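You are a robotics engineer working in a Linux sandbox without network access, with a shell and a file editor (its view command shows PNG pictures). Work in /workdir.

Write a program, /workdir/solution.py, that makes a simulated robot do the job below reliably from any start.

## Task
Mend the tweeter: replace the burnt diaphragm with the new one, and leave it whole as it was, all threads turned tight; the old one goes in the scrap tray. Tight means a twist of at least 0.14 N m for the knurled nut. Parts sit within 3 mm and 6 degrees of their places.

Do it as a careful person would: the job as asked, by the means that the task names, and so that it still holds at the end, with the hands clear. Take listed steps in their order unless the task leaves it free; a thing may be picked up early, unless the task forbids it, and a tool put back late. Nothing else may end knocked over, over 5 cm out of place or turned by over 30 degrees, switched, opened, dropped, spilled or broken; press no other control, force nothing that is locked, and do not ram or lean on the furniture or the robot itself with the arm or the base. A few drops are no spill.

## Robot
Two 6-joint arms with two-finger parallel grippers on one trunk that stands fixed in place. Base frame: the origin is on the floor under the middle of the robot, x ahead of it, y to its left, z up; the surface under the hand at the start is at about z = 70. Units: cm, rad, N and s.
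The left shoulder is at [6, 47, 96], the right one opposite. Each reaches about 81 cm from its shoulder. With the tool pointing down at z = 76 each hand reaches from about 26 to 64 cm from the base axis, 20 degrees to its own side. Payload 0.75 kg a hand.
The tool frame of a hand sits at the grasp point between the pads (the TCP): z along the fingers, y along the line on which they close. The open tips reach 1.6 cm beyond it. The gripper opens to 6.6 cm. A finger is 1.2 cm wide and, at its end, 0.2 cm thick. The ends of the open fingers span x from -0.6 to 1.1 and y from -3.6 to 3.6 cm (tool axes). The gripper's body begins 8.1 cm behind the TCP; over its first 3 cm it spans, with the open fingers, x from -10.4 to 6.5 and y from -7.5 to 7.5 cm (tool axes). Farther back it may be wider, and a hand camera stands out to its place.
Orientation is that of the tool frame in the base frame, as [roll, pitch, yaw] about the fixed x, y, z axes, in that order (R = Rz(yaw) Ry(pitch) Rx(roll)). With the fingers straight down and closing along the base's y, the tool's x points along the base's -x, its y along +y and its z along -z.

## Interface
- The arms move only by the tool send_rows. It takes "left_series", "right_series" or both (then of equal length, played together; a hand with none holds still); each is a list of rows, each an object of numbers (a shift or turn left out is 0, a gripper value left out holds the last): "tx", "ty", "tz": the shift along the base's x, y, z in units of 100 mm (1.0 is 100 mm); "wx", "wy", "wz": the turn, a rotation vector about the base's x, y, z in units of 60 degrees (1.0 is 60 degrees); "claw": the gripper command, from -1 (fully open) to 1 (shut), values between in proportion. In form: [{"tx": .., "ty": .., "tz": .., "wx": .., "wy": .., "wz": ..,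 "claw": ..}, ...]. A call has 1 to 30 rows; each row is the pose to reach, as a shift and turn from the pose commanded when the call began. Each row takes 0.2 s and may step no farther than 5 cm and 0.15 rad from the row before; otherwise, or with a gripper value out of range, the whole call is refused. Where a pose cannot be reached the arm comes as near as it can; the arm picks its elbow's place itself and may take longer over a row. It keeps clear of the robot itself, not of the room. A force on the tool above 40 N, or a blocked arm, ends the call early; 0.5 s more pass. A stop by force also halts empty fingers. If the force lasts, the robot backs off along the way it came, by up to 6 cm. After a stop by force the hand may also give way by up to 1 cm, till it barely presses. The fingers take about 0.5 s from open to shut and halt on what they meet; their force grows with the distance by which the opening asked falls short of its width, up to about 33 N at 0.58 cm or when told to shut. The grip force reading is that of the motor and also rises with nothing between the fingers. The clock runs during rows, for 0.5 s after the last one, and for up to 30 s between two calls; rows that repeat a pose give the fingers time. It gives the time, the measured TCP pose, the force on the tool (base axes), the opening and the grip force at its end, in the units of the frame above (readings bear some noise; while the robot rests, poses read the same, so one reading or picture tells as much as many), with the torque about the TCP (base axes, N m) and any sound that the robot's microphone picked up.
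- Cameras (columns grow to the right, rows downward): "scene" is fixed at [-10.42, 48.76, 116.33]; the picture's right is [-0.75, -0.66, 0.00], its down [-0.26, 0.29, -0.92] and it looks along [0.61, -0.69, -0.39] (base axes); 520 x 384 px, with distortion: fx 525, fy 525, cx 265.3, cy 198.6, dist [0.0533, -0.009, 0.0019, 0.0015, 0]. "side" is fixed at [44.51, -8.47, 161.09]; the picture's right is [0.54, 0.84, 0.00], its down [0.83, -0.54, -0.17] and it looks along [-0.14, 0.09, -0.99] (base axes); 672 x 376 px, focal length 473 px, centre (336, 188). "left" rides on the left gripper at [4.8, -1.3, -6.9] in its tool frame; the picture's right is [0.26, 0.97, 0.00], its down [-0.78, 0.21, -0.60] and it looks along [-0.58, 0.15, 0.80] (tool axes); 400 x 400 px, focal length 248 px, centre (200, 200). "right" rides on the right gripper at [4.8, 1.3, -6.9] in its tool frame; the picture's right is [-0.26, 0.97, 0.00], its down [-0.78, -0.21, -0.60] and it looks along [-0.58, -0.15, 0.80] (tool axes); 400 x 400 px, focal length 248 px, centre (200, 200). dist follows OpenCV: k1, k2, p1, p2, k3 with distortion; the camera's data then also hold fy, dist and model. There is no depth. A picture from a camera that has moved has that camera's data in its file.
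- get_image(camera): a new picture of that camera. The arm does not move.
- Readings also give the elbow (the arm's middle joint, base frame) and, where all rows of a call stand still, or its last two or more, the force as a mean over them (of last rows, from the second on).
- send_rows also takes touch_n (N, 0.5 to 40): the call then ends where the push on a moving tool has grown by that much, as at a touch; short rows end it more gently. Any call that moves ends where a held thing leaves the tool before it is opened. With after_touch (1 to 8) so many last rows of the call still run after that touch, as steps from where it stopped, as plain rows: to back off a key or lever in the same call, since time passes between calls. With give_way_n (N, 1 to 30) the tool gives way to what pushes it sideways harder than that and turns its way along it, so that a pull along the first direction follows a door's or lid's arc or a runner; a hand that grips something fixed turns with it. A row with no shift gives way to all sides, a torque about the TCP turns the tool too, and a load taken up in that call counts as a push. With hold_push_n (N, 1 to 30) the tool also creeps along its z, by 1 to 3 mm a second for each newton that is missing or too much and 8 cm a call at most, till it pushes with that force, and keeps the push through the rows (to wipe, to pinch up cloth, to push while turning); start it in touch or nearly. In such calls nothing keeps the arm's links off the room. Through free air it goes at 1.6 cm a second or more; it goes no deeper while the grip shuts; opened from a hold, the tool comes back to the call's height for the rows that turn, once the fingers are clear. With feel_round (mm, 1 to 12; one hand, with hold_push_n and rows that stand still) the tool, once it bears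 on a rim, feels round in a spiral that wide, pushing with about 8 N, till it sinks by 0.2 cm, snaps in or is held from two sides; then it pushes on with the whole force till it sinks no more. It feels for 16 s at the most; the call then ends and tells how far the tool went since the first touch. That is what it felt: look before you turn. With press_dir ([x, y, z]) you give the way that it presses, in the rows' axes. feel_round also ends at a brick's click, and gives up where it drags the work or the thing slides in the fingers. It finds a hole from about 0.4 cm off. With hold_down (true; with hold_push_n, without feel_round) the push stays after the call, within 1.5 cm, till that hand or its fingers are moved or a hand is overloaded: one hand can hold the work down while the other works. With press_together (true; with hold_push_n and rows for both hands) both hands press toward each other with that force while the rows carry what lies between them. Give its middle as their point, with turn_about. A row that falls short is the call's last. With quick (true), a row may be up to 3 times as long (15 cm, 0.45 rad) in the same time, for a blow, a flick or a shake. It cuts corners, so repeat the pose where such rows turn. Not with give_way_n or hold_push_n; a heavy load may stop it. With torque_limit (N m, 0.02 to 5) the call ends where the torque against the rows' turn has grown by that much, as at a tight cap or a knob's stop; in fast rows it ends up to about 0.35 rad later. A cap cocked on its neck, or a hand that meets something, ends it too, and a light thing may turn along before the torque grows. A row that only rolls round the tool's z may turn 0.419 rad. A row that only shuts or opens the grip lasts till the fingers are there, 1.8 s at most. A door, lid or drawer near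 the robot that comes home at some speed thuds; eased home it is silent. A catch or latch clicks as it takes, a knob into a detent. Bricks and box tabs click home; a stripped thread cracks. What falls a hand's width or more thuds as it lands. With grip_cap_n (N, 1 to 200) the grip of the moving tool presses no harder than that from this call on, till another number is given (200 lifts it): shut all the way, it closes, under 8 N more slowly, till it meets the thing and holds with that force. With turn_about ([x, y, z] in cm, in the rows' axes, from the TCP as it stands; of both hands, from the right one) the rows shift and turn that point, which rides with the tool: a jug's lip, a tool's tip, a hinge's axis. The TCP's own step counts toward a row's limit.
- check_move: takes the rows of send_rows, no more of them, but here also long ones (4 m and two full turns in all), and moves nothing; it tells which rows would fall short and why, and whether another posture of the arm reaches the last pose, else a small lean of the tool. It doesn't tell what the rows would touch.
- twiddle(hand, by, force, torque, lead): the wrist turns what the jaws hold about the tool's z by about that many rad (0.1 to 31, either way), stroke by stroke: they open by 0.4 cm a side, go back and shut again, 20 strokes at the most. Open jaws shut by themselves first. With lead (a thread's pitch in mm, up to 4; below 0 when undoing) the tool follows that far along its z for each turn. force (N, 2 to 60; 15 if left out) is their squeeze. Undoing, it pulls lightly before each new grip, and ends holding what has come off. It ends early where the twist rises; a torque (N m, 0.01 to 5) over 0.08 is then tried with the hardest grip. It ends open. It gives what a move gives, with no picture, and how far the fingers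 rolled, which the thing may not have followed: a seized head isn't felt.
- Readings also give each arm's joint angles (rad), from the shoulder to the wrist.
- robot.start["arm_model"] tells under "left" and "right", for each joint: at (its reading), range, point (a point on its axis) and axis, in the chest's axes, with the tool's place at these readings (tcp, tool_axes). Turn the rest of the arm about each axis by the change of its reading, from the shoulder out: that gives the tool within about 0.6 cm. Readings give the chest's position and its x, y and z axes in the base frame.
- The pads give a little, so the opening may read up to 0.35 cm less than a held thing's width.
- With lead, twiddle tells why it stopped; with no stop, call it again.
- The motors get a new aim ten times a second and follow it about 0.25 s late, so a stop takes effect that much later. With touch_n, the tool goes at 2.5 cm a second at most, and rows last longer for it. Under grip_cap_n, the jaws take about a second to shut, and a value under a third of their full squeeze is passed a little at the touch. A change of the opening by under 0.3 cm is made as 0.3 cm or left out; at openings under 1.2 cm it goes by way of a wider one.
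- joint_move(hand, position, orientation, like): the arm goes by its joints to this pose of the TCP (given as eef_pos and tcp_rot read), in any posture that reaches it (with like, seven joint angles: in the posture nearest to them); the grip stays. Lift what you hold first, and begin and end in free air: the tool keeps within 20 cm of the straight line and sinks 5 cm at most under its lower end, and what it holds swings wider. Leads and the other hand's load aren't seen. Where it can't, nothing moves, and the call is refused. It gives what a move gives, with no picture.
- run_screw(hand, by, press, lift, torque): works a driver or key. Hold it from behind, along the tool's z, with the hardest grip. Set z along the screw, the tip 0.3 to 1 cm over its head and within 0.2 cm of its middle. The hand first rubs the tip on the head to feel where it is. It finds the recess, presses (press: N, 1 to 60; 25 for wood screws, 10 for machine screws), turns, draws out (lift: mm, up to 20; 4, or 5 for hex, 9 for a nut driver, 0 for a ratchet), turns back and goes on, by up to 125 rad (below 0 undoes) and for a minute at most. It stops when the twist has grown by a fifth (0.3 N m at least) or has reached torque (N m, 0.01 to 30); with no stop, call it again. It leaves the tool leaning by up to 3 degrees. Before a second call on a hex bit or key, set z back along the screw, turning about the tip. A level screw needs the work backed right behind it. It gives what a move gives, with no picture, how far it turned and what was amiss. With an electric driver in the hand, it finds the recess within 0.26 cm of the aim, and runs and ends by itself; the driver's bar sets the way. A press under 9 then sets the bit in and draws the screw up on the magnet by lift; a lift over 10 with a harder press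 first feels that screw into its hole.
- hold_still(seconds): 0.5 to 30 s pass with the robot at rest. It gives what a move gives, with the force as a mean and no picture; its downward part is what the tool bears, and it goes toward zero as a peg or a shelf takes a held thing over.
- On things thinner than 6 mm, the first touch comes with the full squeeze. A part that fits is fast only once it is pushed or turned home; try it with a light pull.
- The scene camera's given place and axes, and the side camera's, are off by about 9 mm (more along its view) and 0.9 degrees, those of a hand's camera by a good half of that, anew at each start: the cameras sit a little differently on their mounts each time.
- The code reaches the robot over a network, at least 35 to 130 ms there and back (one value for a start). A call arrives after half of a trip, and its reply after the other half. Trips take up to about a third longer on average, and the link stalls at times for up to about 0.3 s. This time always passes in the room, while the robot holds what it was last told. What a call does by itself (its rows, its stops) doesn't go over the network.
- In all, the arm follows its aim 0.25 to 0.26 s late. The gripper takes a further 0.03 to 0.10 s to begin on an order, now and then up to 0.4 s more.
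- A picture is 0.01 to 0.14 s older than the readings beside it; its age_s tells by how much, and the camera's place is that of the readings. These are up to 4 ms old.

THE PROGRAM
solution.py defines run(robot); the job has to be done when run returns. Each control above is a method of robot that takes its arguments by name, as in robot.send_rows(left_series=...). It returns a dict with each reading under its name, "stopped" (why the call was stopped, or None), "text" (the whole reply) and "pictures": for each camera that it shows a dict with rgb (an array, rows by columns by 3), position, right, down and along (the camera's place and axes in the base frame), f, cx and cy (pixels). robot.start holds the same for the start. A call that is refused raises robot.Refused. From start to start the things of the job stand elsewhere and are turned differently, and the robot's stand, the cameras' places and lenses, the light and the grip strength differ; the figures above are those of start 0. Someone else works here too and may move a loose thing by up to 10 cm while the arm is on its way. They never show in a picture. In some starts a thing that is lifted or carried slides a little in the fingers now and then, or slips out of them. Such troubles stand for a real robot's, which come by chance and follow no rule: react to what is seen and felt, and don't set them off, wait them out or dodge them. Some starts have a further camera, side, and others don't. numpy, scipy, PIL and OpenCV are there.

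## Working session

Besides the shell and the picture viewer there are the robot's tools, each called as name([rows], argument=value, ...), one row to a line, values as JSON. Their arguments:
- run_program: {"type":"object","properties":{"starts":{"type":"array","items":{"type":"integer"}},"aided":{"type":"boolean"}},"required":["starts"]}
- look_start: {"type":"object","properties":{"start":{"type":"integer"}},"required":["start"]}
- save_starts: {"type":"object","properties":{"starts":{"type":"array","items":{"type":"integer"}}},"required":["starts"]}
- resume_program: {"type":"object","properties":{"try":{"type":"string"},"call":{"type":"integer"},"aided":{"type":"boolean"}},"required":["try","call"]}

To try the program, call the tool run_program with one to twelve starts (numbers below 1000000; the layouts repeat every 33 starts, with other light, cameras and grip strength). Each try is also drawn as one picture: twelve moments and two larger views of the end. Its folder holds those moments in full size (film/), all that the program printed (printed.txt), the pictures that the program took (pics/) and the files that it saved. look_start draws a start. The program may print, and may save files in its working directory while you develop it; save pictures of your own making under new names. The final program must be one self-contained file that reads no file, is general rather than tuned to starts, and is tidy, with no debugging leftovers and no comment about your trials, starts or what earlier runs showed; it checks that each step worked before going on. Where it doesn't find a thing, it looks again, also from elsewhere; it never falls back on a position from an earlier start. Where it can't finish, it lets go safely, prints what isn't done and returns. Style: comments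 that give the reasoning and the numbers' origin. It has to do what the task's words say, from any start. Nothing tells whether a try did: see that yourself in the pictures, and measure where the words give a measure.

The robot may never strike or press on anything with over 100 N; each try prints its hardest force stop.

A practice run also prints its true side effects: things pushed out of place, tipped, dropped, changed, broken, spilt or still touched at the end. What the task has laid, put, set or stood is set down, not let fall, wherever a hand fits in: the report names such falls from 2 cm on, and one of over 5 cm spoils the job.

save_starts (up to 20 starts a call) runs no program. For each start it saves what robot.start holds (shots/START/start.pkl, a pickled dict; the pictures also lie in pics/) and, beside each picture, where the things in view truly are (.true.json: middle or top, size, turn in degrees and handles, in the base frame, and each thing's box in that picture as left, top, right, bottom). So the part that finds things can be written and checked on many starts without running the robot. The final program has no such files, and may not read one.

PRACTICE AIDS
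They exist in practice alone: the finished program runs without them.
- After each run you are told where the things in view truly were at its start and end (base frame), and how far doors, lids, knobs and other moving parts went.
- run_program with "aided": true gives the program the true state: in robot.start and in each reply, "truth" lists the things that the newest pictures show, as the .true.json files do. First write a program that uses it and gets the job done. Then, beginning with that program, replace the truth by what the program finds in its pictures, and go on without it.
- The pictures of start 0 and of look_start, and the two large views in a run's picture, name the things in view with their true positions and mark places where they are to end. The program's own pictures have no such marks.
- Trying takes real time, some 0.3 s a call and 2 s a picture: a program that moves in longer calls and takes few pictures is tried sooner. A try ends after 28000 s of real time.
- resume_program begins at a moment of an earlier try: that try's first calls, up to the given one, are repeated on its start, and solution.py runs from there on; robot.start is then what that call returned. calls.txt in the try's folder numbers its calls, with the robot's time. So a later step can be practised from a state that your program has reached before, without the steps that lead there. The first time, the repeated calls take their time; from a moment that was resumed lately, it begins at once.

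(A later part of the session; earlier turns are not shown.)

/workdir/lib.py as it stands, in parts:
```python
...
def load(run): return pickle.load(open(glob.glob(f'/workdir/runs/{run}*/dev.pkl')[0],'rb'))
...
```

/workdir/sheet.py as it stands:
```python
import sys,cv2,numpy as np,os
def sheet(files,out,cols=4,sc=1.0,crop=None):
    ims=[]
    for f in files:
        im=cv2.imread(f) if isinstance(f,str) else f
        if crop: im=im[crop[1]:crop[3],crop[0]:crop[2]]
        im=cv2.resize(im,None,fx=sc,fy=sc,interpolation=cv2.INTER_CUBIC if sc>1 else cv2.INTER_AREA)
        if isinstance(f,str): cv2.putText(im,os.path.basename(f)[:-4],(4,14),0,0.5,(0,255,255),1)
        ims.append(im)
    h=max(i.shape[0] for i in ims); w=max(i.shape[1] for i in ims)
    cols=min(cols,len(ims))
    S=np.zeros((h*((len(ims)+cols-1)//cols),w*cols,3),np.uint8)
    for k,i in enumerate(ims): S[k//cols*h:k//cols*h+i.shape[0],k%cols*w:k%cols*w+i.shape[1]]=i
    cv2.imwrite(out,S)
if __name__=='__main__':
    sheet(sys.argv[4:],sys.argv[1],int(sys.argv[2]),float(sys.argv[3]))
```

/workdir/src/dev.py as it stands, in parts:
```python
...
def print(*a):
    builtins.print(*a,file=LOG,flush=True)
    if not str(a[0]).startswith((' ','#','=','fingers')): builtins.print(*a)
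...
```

```bash
cd /workdir && sed -n 331,600p src/f_job.py; cat src/dev.py x3.py
```

```text
    def into_tray(self, thing, target):
        """The part in the hand hides most of the tray, so it is looked at before and after too."""
        arm, tray = thing.arm, self.room.tray
        self.travel(arm, raised(target, 8) @ inv(thing.grip))
        planned = tray.pose
        self.see_lying(arm, self.look(arm), tray, shown=0.1)
        if np.linalg.norm((tray.pose - planned)[:2, 3]) < 0.8:
            self.set_down(thing, target, IN_TRAY)
            self.see_from_above(tray)

    def onto_studs(self, thing, target):
        """Brings a part's holes over the studs and lowers it as far as it goes. The holes
        leave 1 mm of play; a part that lands on a stud's end is lifted and aimed again."""
        arm = thing.arm
        above = raised(target, STUD_TOP + 0.45 - target[2, 3])
        stop = raised(target, NUT_FREE if thing.kind is NUT else 0)
        self.travel(arm, raised(above, 0.5) @ inv(thing.grip))
        for _ in range(8):
            for side in (0.15, 0.06, 0.06):
                self.see_held(thing)
                arm.settle(above @ inv(thing.grip), thing.grip[:3, 3], side, 0.25,
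                           1 if thing.kind.round else 0.012, landing=STUD_TOP, tries=10)
            for _ in range(3):
                before = thing.pose[2, 3]
                arm.sink(before - STUD_TOP + 0.55, thing.grip[:3, 3])
                if thing.pose[2, 3] < STUD_TOP - 0.3 or thing.pose[2, 3] > before - 0.06:
                    break
            self.see_held(thing)
            if thing.pose[2, 3] < STUD_TOP - 0.15 and tilt_of(thing.pose) < 0.12 and self.lower(thing, stop, -0.25, 0.25):
                self.see_held(thing)
                if thing.pose[2, 3] < stop[2, 3] + 0.2:
                    return
            arm.move(raised(above, 0.3) @ inv(thing.grip), speed=0.4, free=False)
        raise Trouble(f"the {thing.name} doesn't go onto the studs")

    # ---- the nuts

    def regrip(self, arm, nut, angle, climbed):
        """Opens, rolls the wrist back for a stroke and grips a nut anew. The arm's command is
        left alone while it is near enough, for the joints creep after each new one."""
        arm.roll((angle, nut.kind.opening))
        tips = nut.seat[:3, 3] + UP * (0.45 + 0.8 * climbed)
        for _ in range(4):
            miss = tips - apply(arm.tool(), (0, 0, TIP))
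            if abs(miss[2]) < 0.25 and np.linalg.norm(miss[:2]) < 0.25:
                break
            arm.settle(downward(tips + UP * TIP, yaw_of(arm.tool())), side=0.12, height=0.18, yaw=1, tries=8)
            arm.rest()
        arm.roll((angle, SHUT))
        self.feel_nut(arm, nut)

    def feel_nut(self, arm, nut):
        if abs(arm.width - nut.kind.width) > 0.4:
            arm.rest(nut.kind.opening)
            raise Lost(nut, "is not between the fingers")

    def unscrew(self, arm, nut):
        """Turns a nut off its thread; a light pull after each late stroke tells when."""
        arm.rest()
        for stroke in range(16):
            climbed = min(0.07 * stroke, NUT_FREE)
            self.regrip(arm, nut, STROKE, climbed)
            arm.roll((-STROKE, SHUT))
            self.feel_nut(arm, nut)
            if stroke >= 6:
                before = arm.tool()
                arm.move(raised(before, 0.5), free=False)
                risen = arm.tool()[2, 3] - before[2, 3]
                if risen > 0.25:
                    nut.rest = raised(nut.seat, NUT_FREE + risen)
                    return
                arm.rest()
        raise Trouble(f"the {nut.name} doesn't come off")

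    def screw_down(self, arm, nut):
        """Starts a nut that is held against its thread and runs it down till the twist rises."""
        nut.lies(nut.seat, STUDS)
        for stroke in range(24):
            if stroke:
                self.regrip(arm, nut, -STROKE, max(NUT_FREE - 0.07 * stroke, 0))
            # The first stroke may be too short to catch the thread; by the 11th it has missed.
            pressed = stroke in (1, 11, 12)
            if pressed:
                arm.move(raised(arm.tool(), -0.2), free=False)
            # The stop comes 0.25 s late, so the strokes slow down where the seat is due.
            ran = arm.roll((STROKE, SHUT), pace=0.41 if stroke < 6 else 0.25, torque_limit=0.1)
            if pressed or not stroke or not ran:
                arm.rest(nut.kind.opening)
            if not ran and stroke >= 5:
                return self.leave_nut(arm, nut)
        raise Trouble(f"the {nut.name} doesn't run down")

    def leave_nut(self, arm, nut):
        arm.move(raised(arm.tool(), 2.0))
        self.see_lying(arm, self.look(arm), nut)

    def twist_nut(self, arm, nut):
        """Turns a nut on in small steps with one grip, and gives the twist that it stood.
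        One reading scatters by 0.04 N m, so this is the best mean of three in a row."""
        angle = min(arm.rolled(), STROKE - 1.2)
        self.regrip(arm, nut, angle, 0.0)
        start, twists, best = arm.tool(), [0.0, 0.0], 0.0
        for step in range(1, 15):
            if not arm.roll((angle + 0.08 * step, SHUT)):
                break
            twists.append(arm.twist_felt())
            best = max(best, np.mean(twists[-3:]))
            # Fingers that slip on the knurl walk off it sideways.
            if best > 2 * TIGHT or np.linalg.norm((arm.tool() - start)[:2, 3]) > 0.2:
                break
        arm.rest(nut.kind.opening)
        return best

    def tighten(self, nut):
        """Turns a seated nut on with up to three grips, and gives the twist that it stood."""
        for _ in range(4):
            self.bring(nut, STUDS)
            arm, grasp = self.room.plan(self.arms, nut, STUDS)[:2]
            try:
                self.approach(arm, nut, NUT.grasps[grasp])
                for _ in range(3):
                    best = self.twist_nut(arm, nut)
                    if best > TIGHT + 0.09:
                        break
                    if best < 0.08:
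                        # It was stopped short of its seat.
                        self.regrip(arm, nut, -STROKE, 0.0)
                        arm.roll((STROKE, SHUT), pace=0.25, torque_limit=0.1)
                        arm.rest(nut.kind.opening)
                self.leave_nut(arm, nut)
                return best
            except Lost as news:
                self.recover(news)
        return 0.0

    def tighten_both(self):
        """Tightens the nuts by turns, since each presses the stack away from under the other.
        The wrist's own friction makes up to 0.05 N m of a reading, so that much over TIGHT
        is needed; a wider margin is tried for first."""
        for nut in self.room.nuts:
            self.tighten(nut)
        for margin in (0.09, 0.07, 0.05, 0.05):
            twists = [self.tighten(nut) for nut in self.room.nuts]
            if min(twists) > TIGHT + margin:
                return
        raise Trouble(f"the nuts stood only {twists[0]:.2f} and {twists[1]:.2f} N m")

    # ---- the steps

    def advance(self, thing, place):
        """Takes the next step in bringing a thing to a place."""
        arm, grasp, target, at = self.room.plan(self.arms, thing, place)
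        if thing.place != HELD:
            if at == IN_TRAY:
                self.see_from_above(self.room.tray)
            if not self.approach(arm, thing, thing.kind.grasps[grasp]):
                return
            if thing.kind is NUT and thing.place == place == STUDS:
                self.grip(arm, thing)
                self.screw_down(arm, thing)
            else:
                self.take(arm, thing, grasp)
            return
        self.take_turn(arm)
        if at == STUDS:
            self.onto_studs(thing, target)
            if thing.kind is NUT:
                self.screw_down(arm, thing)
            else:
                self.release(thing, target, STUDS)
        elif at == IN_TRAY:
            self.into_tray(thing, target)
        else:
            self.set_down(thing, target, ASIDE)

    def recover(self, news):
        print(f"Looking again: {news}.")
        self.back_off()
        for thing in self.room.things:
            # A search takes an empty hand.
            if thing.place == HELD and thing is not news.thing:
                self.bring(thing, ASIDE)
        news.thing.lose()

    def bring(self, thing, place):
        """Brings a thing to a place, and finds again whatever is lost on the way."""
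        for _ in range(20):
            try:
                for each in self.room.things:
                    if each.pose is None:
                        self.find(each)
                if self.room.is_at(thing, place):
                    return
                self.advance(thing, place)
            except Lost as news:
                self.recover(news)
        raise Trouble(f"the {thing.name} couldn't be brought {place}")

    def check_scrap(self):
        """Someone may have moved the tray or the old part since it was put there."""
        for thing in (self.room.tray, self.room.burnt):
            try:
                self.see_from_above(thing)
            except Lost as news:
                self.recover(news)
                self.find(thing)
        self.bring(self.room.burnt, IN_TRAY)

    def steps(self):
        """The job's steps in their order, each with its name."""
        room = self.room

        def carry(name, thing, place):
            return name, lambda: self.bring(thing, place)

        return ([("find the parts", self.survey)]
                + [carry(f"take off the {nut.name}", nut, ASIDE) for nut in room.nuts]
                + [carry("take off the cover", room.cover, ASIDE),
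                   carry("scrap the burnt diaphragm", room.burnt, IN_TRAY),
                   carry("fit the new diaphragm", room.new, STUDS),
                   carry("fit the cover", room.cover, STUDS)]
                + [carry(f"run down the {nut.name}", nut, STUDS) for nut in room.nuts]
                + [("tighten the nuts", self.tighten_both), ("check the scrap tray", self.check_scrap)])

    def let_go(self):
        """Sets down whatever is held, on a free spot or else right below, and opens."""
        self.back_off()
        for thing in self.room.things:
            if thing.place == HELD:
                arm = thing.arm
                try:
                    _, _, spot, _ = self.room.plan(self.arms, thing, ASIDE)
                    self.set_down(thing, spot, ASIDE)
                except (Trouble, Lost) as news:
                    print(f"While letting go: {news}.")
                if thing.place == HELD:
                    self.lower(thing, flat(*thing.pose[:2, 3], 0, yaw_of(thing.pose)), 0.0, 0.6)
                    arm.rest(thing.kind.opening)
                    thing.lies(thing.pose, ASIDE)
                    self.back_off()


def run(robot):
    job = Job(robot)
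    steps = job.steps()
    try:
        while steps:
            steps[0][1]()
            del steps[0]
        print("The tweeter is mended, its nuts are tight and the burnt diaphragm is in the scrap tray.")
    except (Trouble, Lost, robot.Refused) as trouble:
        print(f"Stopped: {trouble}. Not done: {', '.join(name for name, _ in steps)}.")
        job.let_go()
    job.take_turn(None)

# ---- development wrapper
import pickle, time, os, base64, copy, traceback
np.set_printoptions(precision=2,suppress=True,linewidth=200)
DEV=dict(pics=[],calls=[],n=0,truth={},checkpoints={})
import builtins
LOG=open('log.txt','w') if __name__!='__main__' else None
def print(*a):
    builtins.print(*a,file=LOG,flush=True)
    if not str(a[0]).startswith((' ','#','=','fingers')): builtins.print(*a)
class Proxy:
    def __init__(s,r): s.r=r; s.start=r.start; s.note(r.start); s.Refused=r.Refused
    def note(s,o):
        seen={}
        for t in o.get('truth') or []:
            if 'centre' in t: seen.setdefault(t['name'],[]).append(t)
        DEV['truth'].update(seen); DEV['time']=o.get('time') or DEV.get('time'); DEV['fresh']=set(seen)
    def __getattr__(s,name):
        f=getattr(s.r,name)
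        def g(**k):
            o=f(**k); DEV['n']+=1; s.note(o)
            if name!='get_image':
                if o.get('stopped'): print(f'   #{DEV["n"]} t={o["time"]} STOPPED',o['stopped'][:150])
                snd=[l for l in o['text'].split('\n') if 'sound' in l.lower() or 'hear' in l.lower() or 'microph' in l.lower()]
                if snd: print(f'   #{DEV["n"]} t={o["time"]} SOUND',snd)
            return o
        return g
def true_pose(thing,near=None):
    T=DEV['truth']; n={'cover':'black back cover'}.get(thing.name,'knurled nut' if 'nut' in thing.name else thing.name)
    if n not in T or 'driver magnet' not in T: return None
    m=T['driver magnet'][0]; M=flat(*m['centre'][:2],71.2,np.radians(m['yaw']+90))
    c=[(inv(M)@flat(*t['centre'][:2],t['centre'][2]-t['size'][2]/2,np.radians(t['yaw']+90)),t['tilt']) for t in T[n]]
    return min(c,key=lambda x:np.linalg.norm((x[0]-near)[:3,3])) if near is not None else c[0]
def fmt(T): return f"{T[:3,3]} y{np.degrees(yaw_of(T)):.1f} t{np.degrees(tilt_of(T)):.1f}"
def versus(thing,T):
    t=true_pose(thing,T)
    return '' if t is None else f" true {t[0][:3,3]} y{np.degrees(yaw_of(t[0])):.0f} t{t[1]}"
def rd(A):
    r=A.reply; s=A.side
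    return f"tool {A.tool()[:3,3]} w{A.width} g{r[s+'_grip_force']} F{r[s+'_wrist_force']} M{r[s+'_wrist_torque']} lag{np.round(1000*(A.aim-A.q)).astype(int)}"
def near_nut(A):
    t=true_pose(DEV['job'].room.nuts[0],A.tool())
    return '' if t is None else f"nut {t[0][:3,3]} y{np.degrees(yaw_of(t[0])):.0f} t{t[1]}"+('' if 'knurled nut' in DEV['fresh'] else ' stale')
def hd(): return f"#{DEV['n']} t={DEV['time']}"
def patch(cls,name):
    def deco(f):
        old=getattr(cls,name,None); setattr(cls,name,lambda s,*a,**k:f(old,s,*a,**k))
    return deco
@patch(Arm,'picture')
def _(old,s):
    p=old(s); p.fits=[]; p.id=len(DEV['pics'])
    DEV['pics'].append(dict(rgb=p.rgb,side=s.side,q=s.q.copy(),state=s.state.copy(),cov=s.covariance.copy(),width=s.width,camera=p.camera.copy(),mount=s.mount(),fits=p.fits,t=s.reply['time'],call=DEV['n'],truth=copy.deepcopy(DEV['truth']),
        things=[(t.name,t.place,None if t.pose is None else t.pose.copy()) for t in DEV['job'].room.things],f=p.f,centre=p.centre))
    return p
@patch(Picture,'fit')
def _(old,s,model,prior,cov,hidden=None,*a,**k):
    f=old(s,model,prior,cov,hidden,*a,**k)
    if hasattr(s,'fits'): s.fits.append(dict(name=getattr(model,'__name__','?'),T=f.pose,prior=prior,cov=cov,share=f.share,count=f.count,px=s.trace(model,f.pose,hidden)[0].astype(np.float32)))
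    return f
@patch(Arm,'play')
def _(old,s,aims,claw=None,**k):
    r=old(s,aims,claw,**k)
    DEV['calls'].append(dict(side=s.side,t=s.reply['time'],q=s.q.copy(),aim=s.aim.copy(),tool=s.tool(),width=s.width,n=len(aims),learned=s.learned.copy(),call=DEV['n']))
    return r
@patch(Arm,'roll')
def _(old,s,*a,**k):
    r=old(s,*a,**k); print(f'   {hd()} roll {s.rolled():.3f}',rd(s),near_nut(s)); return r
@patch(Arm,'reset_command')
def _(old,s,*a,**k):
    b=s.tool(); r=old(s,*a,**k); print(f'   {hd()} reset moved {(s.tool()-b)[:3,3]}',rd(s)); return r
@patch(Arm,'sink')
def _(old,s,*a,**k):
    r=old(s,*a,**k); print(f'   {hd()} sink {a[0]:.2f}',rd(s)); return r
@patch(Arm,'move')
def _(old,s,*a,**k):
    r=old(s,*a,**k)
    if not k.get('free',True): print(f'   {hd()} push to {a[-1][:3,3]}',rd(s))
    return r
@patch(Arm,'rest')
def _(old,s,w=None,**k):
    r=old(s,w,**k)
    if w==0: print(f'   {hd()} shut',rd(s))
    return r
@patch(Arm,'see_magnet')
def _(old,s,picture,solids):
    c=s.camera(); f=old(s,picture,solids)
    if f is None:
        if picture.fits: print(f'   {hd()} pic {picture.id} {s.side[0]} magnet not seen',[(round(x["share"],2),x['count']) for x in picture.fits if x['name']=='magnet_edges'])
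    else:
        d=picture.camera@inv(c); DEV['pics'][picture.id]['camera']=picture.camera.copy()
        print(f'   {hd()} pic {picture.id} {s.side[0]} magnet {f.share:.2f}/{f.count} innov mm',np.round(10*(apply(d,s.tool()[:3,3])-s.tool()[:3,3]),1),'deg',np.round(np.degrees(turn_vector(d[:3,:3])),1))
    return f
@patch(Arm,'settle')
def _(old,s,goal,point=(0,0,TIP),*a,**k):
    n=DEV['n']; r=old(s,goal,point,*a,**k); point=np.array(point,float); m=s.miss(s.within_reach(goal,apply(goal,point)),point,k.get('landing'))
    if DEV['n']>n: print(f'   {hd()} settle {r} calls {DEV["n"]-n} miss mm',np.round(10*m[3:],1),'deg',np.round(np.degrees(m[:3]),1))
    return r
@patch(Job,'measure')
def _(old,s,arm,picture,thing,expected,*a,**k):
    n=len(picture.fits); T=old(s,arm,picture,thing,expected,*a,**k)
    print(f'   {hd()} pic {picture.id} {thing.name} ({thing.place})',' '.join(f"{x['share']:.2f}/{x['count']}" for x in picture.fits[n:]),'NOT SEEN at '+fmt(expected) if T is None else fmt(T)+f' d{(T-expected)[:3,3]}',versus(thing,expected))
    return T
@patch(Room,'plan')
def _(old,s,arms,thing,place):
    r=old(s,arms,thing,place); print(f' {hd()} PLAN {thing.name} {place}: {r[0].side} grasp yaw {np.degrees(yaw_of(thing.pose@thing.kind.grasps[r[1]])):.0f} lean {180-np.degrees(tilt_of(thing.kind.grasps[r[1]])):.0f} -> {fmt(r[2])} {r[3]}'); return r
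def checkpoint(job,k):
    rb=job.arms[0].robot
    for a in job.arms: a.robot=None; a.reply={x:y for x,y in a.reply.items() if x!='pictures'}
    def plain(o): return {x:y for x,y in o.__dict__.items() if x not in('chain','kind','arm')}
    DEV['checkpoints'][k]=copy.deepcopy(dict(k=k,n=DEV['n'],truth=DEV['truth'],arms=[plain(a) for a in job.arms],things=[plain(t) for t in job.room.things],working=job.working and job.arms.index(job.working),
        extra={x:y for x,y in job.__dict__.items() if x not in('robot','arms','room','working')},start={x:y for x,y in rb.start.items() if x!='pictures'}))
    for a in job.arms: a.robot=rb
    print(f'=== checkpoint {k} at call {DEV["n"]} t={DEV["time"]}')
def restore(robot):
    c=pickle.loads(base64.b64decode(RESUME)); robot.start=c['start']; job=Job(robot); DEV['n']=c['n']; DEV['truth']={**c['truth'],**DEV['truth']}
    for a,d in zip(job.arms,c['arms']): a.__dict__.update(d); a.robot=robot
    for t,d in zip(job.room.things,c['things']): t.__dict__.update(d)
    job.__dict__.update(c['extra']); job.working=None if c['working'] is None else job.arms[c['working']]
    return job,c['k']
@patch(Job,'twist_nut')
def _(old,s,arm,nut):
    out=[]; tf=arm.twist_felt
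    def f():
        v=tf(); t=true_pose(nut,nut.seat); out.append(f"{v:.2f}"+('' if t is None else f"/{np.degrees(yaw_of(t[0])):.0f}")); return v
    arm.twist_felt=f
    try: r=old(s,arm,nut)
    finally: del arm.twist_felt
    print(' TWIST',nut.name,arm.side,' '.join(out),f'-> {r:.2f}'); DEV.setdefault('tw',[]).append(f"{nut.name[0]}{r:.2f}"); return r
@patch(Job,'steps')
def _(old,s):
    out=[]
    for k,(name,f) in enumerate(old(s)):
        def g(k=k,f=f): checkpoint(s,k); f()
        out.append((name,g))
    return out[DEV.get('first',0):LAST]
_run=run; _Job=Job
def run(robot):
    global Job
    robot=Proxy(robot)
    try:
        if RESUME: job,DEV['first']=restore(robot)
        else: job=_Job(robot)
        DEV['job']=job; Job=lambda robot: job
        _run(robot); print('end',DEV['time'],*DEV.get('tw',[]))
    except Exception: print(traceback.format_exc()[-700:])
    finally: Job=_Job; DEV.pop('job',0); pickle.dump(DEV,open('dev.pkl','wb'))
```

```bash
cd /workdir && cat src/c_vision.py
```

```text
# ---------------------------------------------------------------- fitting shapes to pictures

GAMMA = 2.2


class Picture:
    """A hand camera's picture, with the means to fit edge models to it."""

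    def __init__(self, data):
        self.rgb = np.asarray(data["rgb"])
        self.smooth = cv2.GaussianBlur(self.rgb.astype(np.float32), (0, 0), 0.6)
        # A lens blurs light, not levels: only in linear light does an edge stay in its place.
        self.light = cv2.GaussianBlur((self.rgb.astype(np.float32) / 255) ** GAMMA, (0, 0), 0.6)
        self.size = np.array(self.rgb.shape[1::-1])
        self.f = float(data["f"])
        self.centre = np.array([data["cx"], data["cy"]]) - 0.5   # as an index of pixels
        self.camera = None                                        # its pose in the room

    def project(self, points):
        """Pixels of points that are given in the camera's frame."""
        return self.centre + self.f * points[..., :2] / np.maximum(points[..., 2:], 0.3)

    def mask(self, solids):
        """Where these convex solids (camera frame) lie in the picture, with a margin."""
        mask = np.zeros(self.rgb.shape[:2], np.uint8)
        for solid in solids:
            if solid[:, 2].max() > 0.3:
                hull = cv2.convexHull(np.clip(self.project(solid), -3000, 3000).astype(np.int32))
                cv2.fillConvexPoly(mask, hull, 1)
        return cv2.dilate(mask, np.ones((5, 5), np.uint8)) > 0

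    def shows(self, pixels, hidden):
        inside = ((pixels > 3) & (pixels < self.size - 4)).all(axis=-1)
        at = np.clip(np.round(pixels), 0, self.size - 1).astype(int)
        return inside if hidden is None else inside & ~hidden[at[..., 1], at[..., 0]]

    def trace(self, model, T, hidden):
        """The visible edge points of a thing at T (camera frame): pixels, outward normals,
        colour changes and how each moves along its normal with a twist of the thing."""
        table = model(inv(T)[:3, 3])
        points = apply(T, table[:, :3])
        pixels = self.project(points)
        seen = self.shows(pixels, hidden) & (points[:, 2] > 1.0)
        table, points, pixels = table[seen], points[seen], pixels[seen]
        along = self.project(points + 1e-3 * table[:, 3:6] @ T[:3, :3].T) - pixels
        outward = self.project(points + 1e-3 * table[:, 6:9] @ T[:3, :3].T) - pixels
        normals = np.c_[along[:, 1], -along[:, 0]]
        normals /= np.linalg.norm(normals, axis=1)[:, None] + 1e-12
        normals *= np.where((normals * outward).sum(axis=1) < 0, -1, 1)[:, None]
        slope = np.c_[normals, -(normals * points[:, :2]).sum(axis=1) / points[:, 2]]
        slope = (slope * self.f / points[:, 2:]) @ T[:3, :3]
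        return pixels, normals, table[:, 9:], np.c_[np.cross(table[:, :3], slope), slope]

    def nearest_edges(self, pixels, normals, changes, reach):
        """How far along each normal the likeliest edge lies, and whether there is one."""
        steps = np.arange(-reach - 1, reach + 1.01, 0.5)
        across = np.c_[-normals[:, 1], normals[:, 0]]
        light = 0
        for side in (-1, 0, 1):
            at = (pixels + side * across)[:, None] + steps[None, :, None] * normals[:, None]
            light = light + cv2.remap(self.light, at.astype(np.float32), None, cv2.INTER_LINEAR,
                                      borderMode=cv2.BORDER_REPLICATE) / 3
        levels = 255 * light ** (1 / GAMMA)
        change = (levels[:, 2:] - levels[:, :-2])[:, 1:-1]
        slope = np.linalg.norm(light[:, 2:] - light[:, :-2], axis=2)
        steps = steps[2:-2]
        peaks = ((slope[:, 1:-1] >= slope[:, :-2]) & (slope[:, 1:-1] > slope[:, 2:])
                 & ((change * changes[:, None]).sum(axis=2) >= 0))
        strength = np.where(peaks, np.linalg.norm(change, axis=2), 0)
        rows, best = np.arange(len(pixels)), (strength * np.exp(-0.5 * (steps / (0.7 * reach)) ** 2)).argmax(axis=1)
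        a, b, c = (slope[rows, best + k] for k in (0, 1, 2))
        offsets = steps[best] + 0.25 * np.clip((a - c) / np.minimum(a - 2 * b + c, -1e-9), -2, 2)
        # The grain of the pictures stays under 5 levels a pixel.
        return offsets, strength[rows, best] > 5

    def fit(self, model, prior, covariance, hidden=None, start=None, reaches=(6, 4, 3, 2, 2)):
        """Fits a thing's pose (camera frame) to the edges, held by what is known already."""
        T = prior if start is None else start
        weight = np.linalg.inv(covariance)
        fit = Fit(T, covariance, 0.0, 0)
        for reach in reaches:
            pixels, normals, changes, J = self.trace(model, T, hidden)
            if len(pixels) < 8:
                return Fit(T, covariance, 0.0, 0)
            offsets, found = self.nearest_edges(pixels, normals, changes, reach)
            known, step, scale = untwist(inv(prior) @ T), np.zeros(6), reach / 4
            for _ in range(5):
                # Cauchy weights; neighbours err alike, so a point counts as 0.5 px at best.
                w = found / (1 + ((offsets - J @ step) / scale) ** 2) / scale ** 2
                information = J.T @ (J * w[:, None]) + weight
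                step = np.linalg.solve(information, J.T @ (w * offsets) - weight @ known)
            T = T @ twist(step)
            good = found & (np.abs(offsets - J @ step) < 0.8)
            fit = Fit(T, np.linalg.inv(information), float(good.mean()), len(good))
        return fit

    def search(self, model, starts, hidden, span):
        """Slides the model's edges over the picture from each start, by up to span pixels,
        and gives the pose that meets most edges."""
        blurred = cv2.GaussianBlur(self.smooth, (0, 0), 1.5)
        gx, gy = (cv2.Sobel(blurred, -1, *order) / 8 for order in ((1, 0), (0, 1)))
        if hidden is not None:
            gx[hidden], gy[hidden] = 0, 0
        grid = np.arange(-span, span + 1, 2)
        shifts = np.stack(np.meshgrid(grid, grid), axis=-1).reshape(-1, 1, 2)
        best = (-np.inf, starts[0], np.zeros(2))
        for T in starts:
            pixels, normals, changes, _ = self.trace(model, T, None)
            if len(pixels) < 8:
                continue
            at = (pixels[None] + shifts).astype(np.float32)
            slope = (cv2.remap(gx, at, None, cv2.INTER_NEAREST) * normals[:, :1]
                     + cv2.remap(gy, at, None, cv2.INTER_NEAREST) * normals[:, 1:])
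            signed = np.einsum("spc,pc->sp", slope, changes)
            meets = np.where(changes.any(axis=1), signed, np.abs(slope).sum(axis=2) - 3)
            score = np.clip(meets, -12, 12).mean(axis=1)
            if score.max() > best[0]:
                best = (score.max(), T, shifts[score.argmax(), 0])
        _, T, shift = best
        return shifted(T, np.r_[shift * T[2, 3] / self.f, 0])


def ramp(value, low, high):
    return np.clip((value - low) / (high - low), 0, 1)


# How much a colour looks like each thing's. Red, blue and light are logarithms of R/G, B/G
# and G, less those of the board's wood, which takes out the camera's cast and exposure.
def like_red(red, blue, light):
    return ramp(red, 0.1, 0.35)


def like_yellow(red, blue, light):
    return ramp(-blue, 0.2, 0.6)


def like_brass(red, blue, light):
    return np.maximum(ramp(-blue, 0.12, 0.45), ramp(light, 0.25, 0.5))   # its face may glare


def like_black(red, blue, light):
    return ramp(blue - red, 0.1, 0.35) * ramp(-light, 0.15, 0.45)


def like_brown(red, blue, light):
    return ramp(blue + 0.5 * red - 0.5 * light, 0.05, 0.3) * ramp(-light, 0.0, 0.25)


def like_tweeter(red, blue, light):
    """Dark amid warm wood; the leaflet's drawings of it are dark amid cooler paper."""
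    return (ramp(-light, 0.2, 0.7) - 2 * ramp(red - blue, -0.3, 0.3)) / 2


class TopView:
    """A picture laid onto a level plane, to search it for things by colour and outline."""

    STEP = 0.25

    def __init__(self, picture, hidden, xs, ys, z):
        self.grid = np.stack(np.meshgrid(np.arange(*xs, self.STEP), np.arange(*ys, self.STEP), [z],
                                         indexing="ij"), axis=-1)[:, :, 0]
        points = apply(inv(picture.camera), self.grid)
        pixels = picture.project(points)
        self.seen = picture.shows(pixels, hidden) & (points[..., 2] > 1)
        r, g, b = np.log(cv2.remap(picture.smooth, pixels.astype(np.float32), None, cv2.INTER_LINEAR) + 8).transpose(2, 0, 1)
        self.colours = np.array([r - g, b - g, g])

    def spots(self, half, corner, likeness, ground, count=3):
        """The likeliest places (x, y, yaw) of a rounded rectangle that stands out from its
        surroundings. ground marks where most of the view is wood."""
        ground = self.seen & ground
        if ground.sum() < 400:
            return []
        like = likeness(*(self.colours - np.median(self.colours[:, ground], axis=1)[:, None, None]))
        like, seen = (like * self.seen).astype(np.float32), self.seen.astype(np.float32)
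        reach = int((np.hypot(*half) + 2) / self.STEP)
        offsets = np.stack(np.meshgrid(*[np.arange(-reach, reach + 1) * self.STEP] * 2, indexing="ij"), axis=-1)
        yaws = [0.0] if half[0] == half[1] else np.arange(15) * np.pi / 15
        scores = []
        for yaw in yaws:
            beyond = outside(offsets @ turn(UP * yaw)[:2, :2], half, corner)
            (inner, shown), (outer, around) = (
                [cv2.filter2D(field, -1, (zone / zone.sum()).astype(np.float32), borderType=cv2.BORDER_CONSTANT)
                 for field in (like, seen)] for zone in (beyond < 0, (beyond > 0.4) & (beyond < 1.9)))
            # What is partly hidden counts for less.
            scores.append((inner / np.maximum(shown, 0.2) - outer / np.maximum(around, 0.2)) * ramp(shown, 0.2, 0.9))
        scores, found = np.array(scores), []
        while len(found) < count and scores.max() > 0.2:
            k, i, j = np.unravel_index(scores.argmax(), scores.shape)
            found.append((*self.grid[i, j, :2], yaws[k]))
            scores[:, np.linalg.norm(self.grid - self.grid[i, j], axis=2) < half[1] + 1] = 0
        return found


class Fit:
    """A fitted pose, its covariance, and the share and number of edge points behind it."""

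    def __init__(self, T, covariance, share, count):
        self.pose, self.covariance, self.share, self.count = T, covariance, share, count
```

```bash
cd /workdir && grep -n "checkpoint\|PLAN\|Stopped\|Looking" runs/022_start12/log.txt | tail -30; awk '/checkpoint 8/{f=1} f' runs/022_start12/log.txt | cut -c1-230 | head -70
```

```text
1:=== checkpoint 0 at call 0 t=None
19:=== checkpoint 1 at call 31 t=41.5
20: #31 t=41.5 PLAN right nut aside: right grasp yaw 30 lean 0 -> [-10.1  -8.5   0. ] y-0.0 t0.0 aside
50: #65 t=114.9 PLAN right nut aside: right grasp yaw -150 lean 0 -> [-10.1  -8.5   0. ] y-0.0 t0.0 aside
58:=== checkpoint 2 at call 76 t=131.7
59: #76 t=131.7 PLAN left nut aside: left grasp yaw -30 lean 0 -> [-8.5 12.5  0. ] y-0.0 t0.0 aside
89: #110 t=206.3 PLAN left nut aside: left grasp yaw 114 lean 0 -> [-8.5 12.5  0. ] y-0.0 t0.0 aside
97:=== checkpoint 3 at call 120 t=220.8
98: #120 t=220.8 PLAN cover aside: right grasp yaw -90 lean 0 -> [ -8.5 -16.5   0. ] y180.0 t0.0 aside
106:Looking again: the cover has slipped out of the fingers.
109: #132 t=241.9 PLAN cover aside: right grasp yaw -90 lean 0 -> [ -8.5 -16.5   0. ] y180.0 t0.0 aside
117: #143 t=257.2 PLAN cover aside: right grasp yaw -90 lean 0 -> [ -8.5 -16.5   0. ] y180.0 t0.0 aside
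124:=== checkpoint 4 at call 152 t=273.4
125: #152 t=273.4 PLAN burnt diaphragm in the tray: left grasp yaw 90 lean 15 -> [ 0.95 14.97  0.49] y180.0 t0.0 in the tray
136: #167 t=298.2 PLAN burnt diaphragm in the tray: left grasp yaw 90 lean 15 -> [ 1.18 15.    0.28] y179.7 t0.0 in the tray
147:=== checkpoint 5 at call 181 t=320.6
148: #181 t=320.6 PLAN new diaphragm on the studs: right grasp yaw 133 lean 0 -> [0.  0.  3.2] y180.0 t0.0 on the studs
155: #190 t=334.1 PLAN new diaphragm on the studs: right grasp yaw 133 lean 0 -> [0.  0.  3.2] y180.0 t0.0 on the studs
174:=== checkpoint 6 at call 206 t=356.7
175: #206 t=356.7 PLAN cover on the studs: right grasp yaw 90 lean 0 -> [0.  0.  4.1] y-0.0 t0.0 on the studs
182: #214 t=368.8 PLAN cover on the studs: right grasp yaw 90 lean 0 -> [0.  0.  4.1] y-0.0 t0.0 on the studs
200:=== checkpoint 7 at call 229 t=388.3
201: #229 t=388.3 PLAN right nut on the studs: right grasp yaw 60 lean 0 -> [ 0.   -3.    5.63] y-0.0 t0.0 on the studs
209: #239 t=401.4 PLAN right nut on the studs: right grasp yaw 60 lean 0 -> [ 0.   -3.    5.63] y-0.0 t0.0 on the studs
255:=== checkpoint 8 at call 285 t=495.0
256: #285 t=495.0 PLAN left nut on the studs: left grasp yaw -30 lean 0 -> [0.   3.   5.63] y-30.0 t0.0 on the studs
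263: #296 t=511.7 PLAN left nut on the studs: left grasp yaw -29 lean 0 -> [0.   3.   5.63] y-30.0 t0.0 on the studs
382:Stopped: the left nut doesn't go onto the studs. Not done: run down the left nut, tighten the nuts, check the scrap tray.
383: #568 t=791.4 PLAN left nut aside: left grasp yaw -58 lean 0 -> [-8.5 13.5  0. ] y-0.0 t0.0 aside
=== checkpoint 8 at call 285 t=495.0
 #285 t=495.0 PLAN left nut on the studs: left grasp yaw -30 lean 0 -> [0.   3.   5.63] y-30.0 t0.0 on the studs
   #288 t=504.1 pic 67 left nut (aside) 0.90/51 [-8.59 12.55 -0.17] y0.2 t0.1 d[-0.05 -0.   -0.08]  true [-8.8 12.7  0. ] y-16 t0
   #292 t=508.6 settle True calls 3 miss mm [-0.   0.3 -0.9] deg [-0.1 -0.4 -0.5]
   #293 t=508.6 pic 68 left nut (aside) 0.94/51 [-8.58 12.53 -0.16] y0.2 t0.5 d[ 0.01 -0.02  0.02]  true [-8.8 12.7  0. ] y-16 t0
   #294 t=510.0 shut tool [-8.52 12.54  1.99] w2.06 g33.2 F[0.1, -0.8, -0.4] M[0.03, 0.05, 0.02] lag[ -4 -42  14   7 -11   0]
   #295 t=511.7 push to [-8.52 12.54  3.19] tool [-8.6  12.64  3.13] w2.06 g33.0 F[4.5, -5.2, -3.9] M[-0.14, -0.12, 0.03] lag[ -4 -64  24   4 -10   2]
   #296 t=511.7 pic 69 left nut (in the hand) 0.94/34 [-8.62 12.67  1.02] y0.6 t0.2 d[0.02 0.01 0.03]  true [-8.9 12.8  1.2] y-16 t0
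 #296 t=511.7 PLAN left nut on the studs: left grasp yaw -29 lean 0 -> [0.   3.   5.63] y-30.0 t0.0 on the studs
   #298 t=515.9 pic 70 l magnet not seen [(0.18, 57), (0.19, 59)]
   #298 t=515.9 pic 70 left nut (in the hand) 0.94/35 [0.15 2.78 8.11] y-30.4 t2.2 d[-0.01  0.02 -0.13]  true [0.5 2.3 9.1] y-47 t4
   #308 t=526.5 settle False calls 10 miss mm [-3.7  4.1 -2.7] deg [1.  1.1 0.1]
   #309 t=526.5 pic 71 l magnet 1.00/56 innov mm [-0.1  0.6  0.8] deg [-0.1  0.   0.7]
   #309 t=526.5 pic 71 left nut (in the hand) 1.00/35 [0.49 2.49 7.71] y-29.4 t3.6 d[ 0. -0.  0.]  true [0.4 2.6 7.7] y-46 t4
   #319 t=537.2 settle False calls 10 miss mm [-4.6  4.7 -2.6] deg [1.1 1.3 0. ]
   #320 t=537.2 pic 72 l magnet 1.00/54 innov mm [-0.2  0.2 -0.5] deg [0. 0. 0.]
   #320 t=537.2 pic 72 left nut (in the hand) 1.00/35 [0.57 2.4  7.57] y-30.0 t3.8 d[-0.  0.  0.]  true [0.5 2.5 7.6] y-47 t4
   #330 t=547.7 settle False calls 10 miss mm [-3.   4.5 -0.1] deg [0.9 0.7 0. ]
   #331 t=549.7 sink 1.01 tool [0.65 2.22 9.16] w2.06 g33.1 F[-0.1, 1.5, 1.2] M[0.0, 0.02, -0.01] lag[ -5 -69 108  14 -56   4]
   #332 t=551.1 sink 0.58 tool [0.81 2.   8.97] w2.06 g32.5 F[-1.7, 2.3, 1.1] M[-0.01, 0.04, 0.02] lag[ -5 -37  39  12 -21   4]
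   #333 t=552.5 sink 0.39 tool [0.96 1.86 8.95] w2.06 g33.1 F[-1.9, 1.2, 1.2] M[0.11, 0.17, 0.01] lag[ -5 -17  -3  12   0   3]
   #334 t=552.5 pic 73 l magnet 1.00/45 innov mm [-1.   0.9 -0.2] deg [ 0.1  0.  -0. ]
   #334 t=552.5 pic 73 left nut (in the hand) 1.00/34 [0.99 1.83 6.69] y-30.2 t5.2 d[ 0.   -0.01 -0.01]  true [0.9 1.9 6.7] y-47 t5
   #335 t=554.9 push to [0.01 2.97 8.08] tool [0.57 2.35 8.62] w2.06 g32.7 F[5.4, -5.2, 1.4] M[-0.22, -0.28, -0.03] lag[ -3 -50  79  13 -19   6]
   #336 t=554.9 pic 74 l magnet 0.82/50 innov mm [ 0.5 -1.7  0.4] deg [-0.1 -0.  -0.1]
   #336 t=554.9 pic 74 left nut (in the hand) 0.89/35 [0.77 2.   6.4 ] y-30.3 t7.0 d[ 0.05 -0.06 -0.02]  true [0.63 1.99 6.4 ] y-48 t7
   #337 t=556.8 push to [0.02 2.95 9.92] tool [ 0.41  2.6  10.44] w2.06 g32.8 F[1.7, -1.5, -3.2] M[-0.16, -0.11, 0.04] lag[  -3 -106   81    6  -43   11]
   #338 t=556.8 pic 75 l magnet 1.00/56 innov mm [0.2 0.2 0.4] deg [ 0.  -0.  -0.2]
   #338 t=556.8 pic 75 left nut (in the hand) 0.97/34 [0.54 2.52 8.11] y-30.4 t5.1 d[-0.02  0.03 -0.1 ]  true [0.45 2.59 8.1 ] y-48 t5
   #348 t=567.9 settle False calls 10 miss mm [-3.1  4.1  0.9] deg [ 0.7  0.7 -0.1]
   #349 t=567.9 pic 76 l magnet 1.00/57 innov mm [-0.1  0.2 -0.3] deg [ 0.1  0.  -0.1]
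   #349 t=567.9 pic 76 left nut (in the hand) 1.00/34 [0.38 2.53 7.23] y-30.1 t4.7 d[ 0. -0. -0.]  true [0.35 2.59 7.2 ] y-47 t5
   #359 t=578.2 settle False calls 10 miss mm [-3.4  4.4 -5.8] deg [ 1.3  1.2 -0. ]
   #360 t=578.2 pic 77 l magnet 1.00/56 innov mm [ 0.3 -0.4  0.2] deg [-0.  -0.  -0.1]
   #360 t=578.2 pic 77 left nut (in the hand) 1.00/34 [0.56 2.31 7.95] y-30.1 t5.5 d[-0.  0.  0.]  true [0.44 2.39 8.  ] y-47 t6
   #370 t=588.9 settle False calls 10 miss mm [-3.4  3.5 -5.4] deg [1.  1.1 0.1]
   #371 t=591.3 sink 1.54 tool [0.59 2.36 9.33] w2.06 g32.9 F[-0.2, -0.3, 1.1] M[0.01, 0.02, 0.02] lag[ -5 -60  92  11 -48   4]
   #372 t=592.9 sink 0.62 tool [0.92 2.04 8.47] w2.06 g33.1 F[10.0, -11.4, 2.3] M[0.07, 0.1, 0.0] lag[ -5 -73  90  13 -34   7]
   #373 t=592.9 pic 78 l magnet 1.00/46 innov mm [-0.6  0.7 -0.3] deg [ 0.1  0.1 -0.1]
   #373 t=592.9 pic 78 left nut (in the hand) 0.85/34 [1.03 1.98 6.06] y-30.4 t6.3 d[ 0.02 -0.02 -0.01]  true [0.94 2.08 6.1 ] y-47 t6
   #374 t=595.0 push to [0.02 2.95 8.21] tool [0.44 2.68 9.5 ] w2.06 g33.0 F[-2.4, 3.2, -1.0] M[-0.06, -0.09, -0.05] lag[ -2 -75  59  12 -31   9]
   #375 t=595.0 pic 79 l magnet 1.00/56 innov mm [ 0.7 -0.3  0.1] deg [-0.1 -0.1  0.1]
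   #375 t=595.0 pic 79 left nut (in the hand) 0.97/34 [0.68 2.48 7.14] y-30.1 t7.6 d[ 0.02 -0.04  0.  ]  true [0.5 2.6 7.2] y-46 t8
   #376 t=596.6 push to [ 0.03  2.93 10.03] tool [ 0.15  2.62 10.56] w2.06 g32.6 F[-0.3, -0.3, -4.0] M[-0.15, -0.09, 0.01] lag[  -4 -102   74    9  -46    4]
   #377 t=596.6 pic 80 l magnet 1.00/59 innov mm [-0.  -0.2  0.1] deg [-0. -0.  0.]
   #377 t=596.6 pic 80 left nut (in the hand) 0.97/34 [0.31 2.46 8.2 ] y-30.1 t6.9 d[-0.    0.    0.01]  true [0.2 2.6 8.2] y-46 t7
   #387 t=607.2 settle False calls 10 miss mm [-3.2  4.2 -6. ] deg [ 1.2  1.1 -0. ]
   #388 t=607.2 pic 81 l magnet 1.00/56 innov mm [ 0.1 -0.1 -0.2] deg [-0.  0.  0.]
   #388 t=607.2 pic 81 left nut (in the hand) 0.97/34 [0.51 2.36 7.93] y-30.1 t7.4 d[-0.  0.  0.]  true [0.4 2.5 7.9] y-46 t8
   #398 t=617.6 settle False calls 10 miss mm [-3.3  4.3 -4.1] deg [ 1.2  1.  -0.1]
   #399 t=617.6 pic 82 l magnet 1.00/57 innov mm [ 0.2 -0.3  0.2] deg [-0. -0.  0.]
   #399 t=617.6 pic 82 left nut (in the hand) 0.97/34 [0.51 2.35 7.77] y-30.0 t7.5 d[ 0.   -0.   -0.01]  true [0.4 2.5 7.8] y-46 t8
   #409 t=628.5 settle False calls 10 miss mm [-2.5  4.7 -2.4] deg [ 1.1  0.7 -0.1]
   #410 t=630.7 sink 1.24 tool [0.4  2.37 9.36] w2.06 g33.1 F[-5.5, 7.1, 3.5] M[0.06, 0.04, -0.01] lag[ -5 -50  74  11 -41   4]
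   #411 t=632.3 sink 0.64 tool [0.72 1.95 8.56] w2.06 g32.7 F[9.0, -11.1, 1.4] M[0.07, 0.06, 0.0] lag[ -5 -85 117   8 -49   6]
   #412 t=632.3 pic 83 l magnet 1.00/48 innov mm [-0.7  0.5 -0.2] deg [0.1 0.1 0. ]
   #412 t=632.3 pic 83 left nut (in the hand) 0.79/34 0.79/34 [0.84 1.82 6.16] y-30.3 t8.0 d[ 0.01 -0.01 -0.  ]  true [0.7 2.  6.2] y-46 t8
   #413 t=634.5 push to [ 0.03  2.92 10.03] tool [ 0.3   2.56 10.85] w2.06 g32.6 F[-1.7, 2.3, -3.6] M[-0.17, -0.11, 0.01] lag[ -6 -97  72  11 -41   4]
   #414 t=634.5 pic 84 l magnet 1.00/57 innov mm [ 0.4 -0.3  0.4] deg [-0.1 -0.1  0. ]
   #414 t=634.5 pic 84 left nut (in the hand) 0.82/33 [0.69 2.09 8.54] y-31.7 t21.3 d[ 0.17 -0.28  0.03]  true [0.4 2.4 8.6] y-47 t22
   #424 t=645.2 settle False calls 10 miss mm [-4.5  4.6 -4.7] deg [1.3 1.2 0. ]
   #425 t=645.2 pic 85 l magnet 1.00/58 innov mm [ 0.1 -0.3  0. ] deg [-0.  0.  0.]
   #425 t=645.2 pic 85 left nut (in the hand) 0.84/31 [0.63 2.3  7.85] y-31.4 t22.0 d[ 0.01 -0.02  0.02]  true [0.3 2.6 7.8] y-46 t21
   #435 t=656.3 settle False calls 10 miss mm [-5.5  4.8 -5.1] deg [ 1.6  1.5 -0.1]
   #436 t=656.3 pic 86 l magnet 1.00/58 innov mm [-0.1 -0.2 -0.2] deg [ 0.  0. -0.]
   #436 t=656.3 pic 86 left nut (in the hand) 0.77/31 0.77/31 [0.71 2.3  7.84] y-31.3 t22.4 d[-0. -0.  0.]  true [0.4 2.6 7.8] y-46 t22
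   #446 t=667.2 settle False calls 10 miss mm [-2.6  5.  -4.7] deg [ 1.7  0.8 -0.2]
   #447 t=669.6 sink 1.47 tool [0.22 2.53 9.35] w2.06 g33.0 F[1.8, -1.3, 1.5] M[0.13, 0.13, 0.0] lag[ -5 -44  62  12 -31   8]
   #448 t=671.2 sink 0.67 tool [0.46 2.23 9.04] w2.06 g33.1 F[2.7, -2.6, 1.8] M[0.08, 0.15, 0.01] lag[ -5 -56  76   9 -39  10]
   #449 t=672.6 sink 0.36 tool [0.69 2.   8.31] w2.06 g33.0 F[7.0, -8.4, 2.0] M[0.08, 0.11, 0.03] lag[ -5 -74  88  11 -41   9]
```

```bash
cd /workdir && cat lib.py; cat > an1.py <<'E'
import pickle,sys,numpy as np
np.set_printoptions(precision=2,suppress=True,linewidth=220)
d=pickle.load(open(f'runs/{sys.argv[1]}/dev.pkl','rb'))
a,b=int(sys.argv[2]),int(sys.argv[3])
for c in d['calls']:
    if a<=c['call']<=b:
        print(c['call'],c['side'][0],c['n'],'q',np.round(c['q'],3),'lag',np.round(1000*(c['aim']-c['q'])).astype(int),'tool',c['tool'][:3,3],'L',np.round(1000*c['learned'][:,1:3].T).astype(int).tolist())
E
python3 - <<'E'
import pickle,numpy as np
s=pickle.load(open('/workdir/shots/12/start.pkl','rb'))
m=s['arm_model']['left']
for k in m: print(k,np.round(np.array(m[k]),3).tolist())
E
```

```text
import pickle,json,glob,sys,time,numpy as np
for f in sorted(glob.glob('/workdir/src/[a-g]_*.py')): exec(open(f).read())
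from sheet import sheet
np.set_printoptions(precision=2,suppress=True,linewidth=200)
def load(run): return pickle.load(open(glob.glob(f'/workdir/runs/{run}*/dev.pkl')[0],'rb'))
def pic(p):
    P=Picture(dict(rgb=p['rgb'],f=p['f'],cx=p['centre'][0]+.5,cy=p['centre'][1]+.5)); P.camera=p['camera']; return P
def draw(P,sets,sc=2,crop=None,text=''):
    im=cv2.resize(P.rgb[:,:,::-1],None,fx=sc,fy=sc,interpolation=cv2.INTER_CUBIC)
    for k,px in enumerate(sets):
        for u,v in px: cv2.circle(im,(int((u+.5)*sc),int((v+.5)*sc)),1,[(0,255,0),(255,0,255),(255,255,0),(255,0,0)][k%4],-1)
    if crop is not None: im=np.ascontiguousarray(im[int(crop[1]*sc):int(crop[3]*sc),int(crop[0]*sc):int(crop[2]*sc)])
    cv2.putText(im,text,(4,14),0,.5,(0,255,255),1); return im
def job_at(run,k=None,i=-1):
    """Job restored from checkpoint k, with the things and arm state of picture i if k is None"""
    D=load(run); c=D['checkpoints'][max(D['checkpoints']) if k is None else k]
    class Rb: start=c['start']
    job=Job(Rb)
    for a,d in zip(job.arms,c['arms']): a.__dict__.update(d)
    for t,d in zip(job.room.things,c['things']): t.__dict__.update(d)
    return job,D
at [0.9, 0.264, 0.0, 1.348, 0.0, 1.542, 0.898]
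range [[-3.054, 3.054], [-1.815, 1.222], [0.0, 0.0], [0.035, 3.107], [-3.054, 3.054], [-1.833, 2.199], [-3.054, 3.054]]
point [[6.0, 47.0, -4.81], [6.0, 47.0, 0.0], [6.0, 47.0, 0.0], [14.45, 36.36, 27.4], [26.87, 20.7, 26.57], [33.08, 12.88, 26.16], [32.99, 12.98, 15.68]]
axis [[0.0, 0.0, -1.0], [0.783, 0.622, 0.0], [0.0, 0.0, 0.0], [0.783, 0.622, 0.0], [-0.621, 0.783, 0.042], [0.783, 0.622, -0.0], [0.008, -0.01, 1.0]]Traceback (most recent call last):
    return bound(*args, **kwds)
numpy._core._exceptions._UFuncOutputCastingError: Cannot cast ufunc 'multiply' output from dtype('float64') to dtype('bool') with casting rule 'same_kind'

During handling of the above exception, another exception occurred:

Traceback (most recent call last):
  File "<stdin>", line 4, in <module>
numpy._core._exceptions._UFuncOutputCastingError: Cannot cast ufunc 'multiply' output from dtype('float64') to dtype('bool') with casting rule 'same_kind'
```

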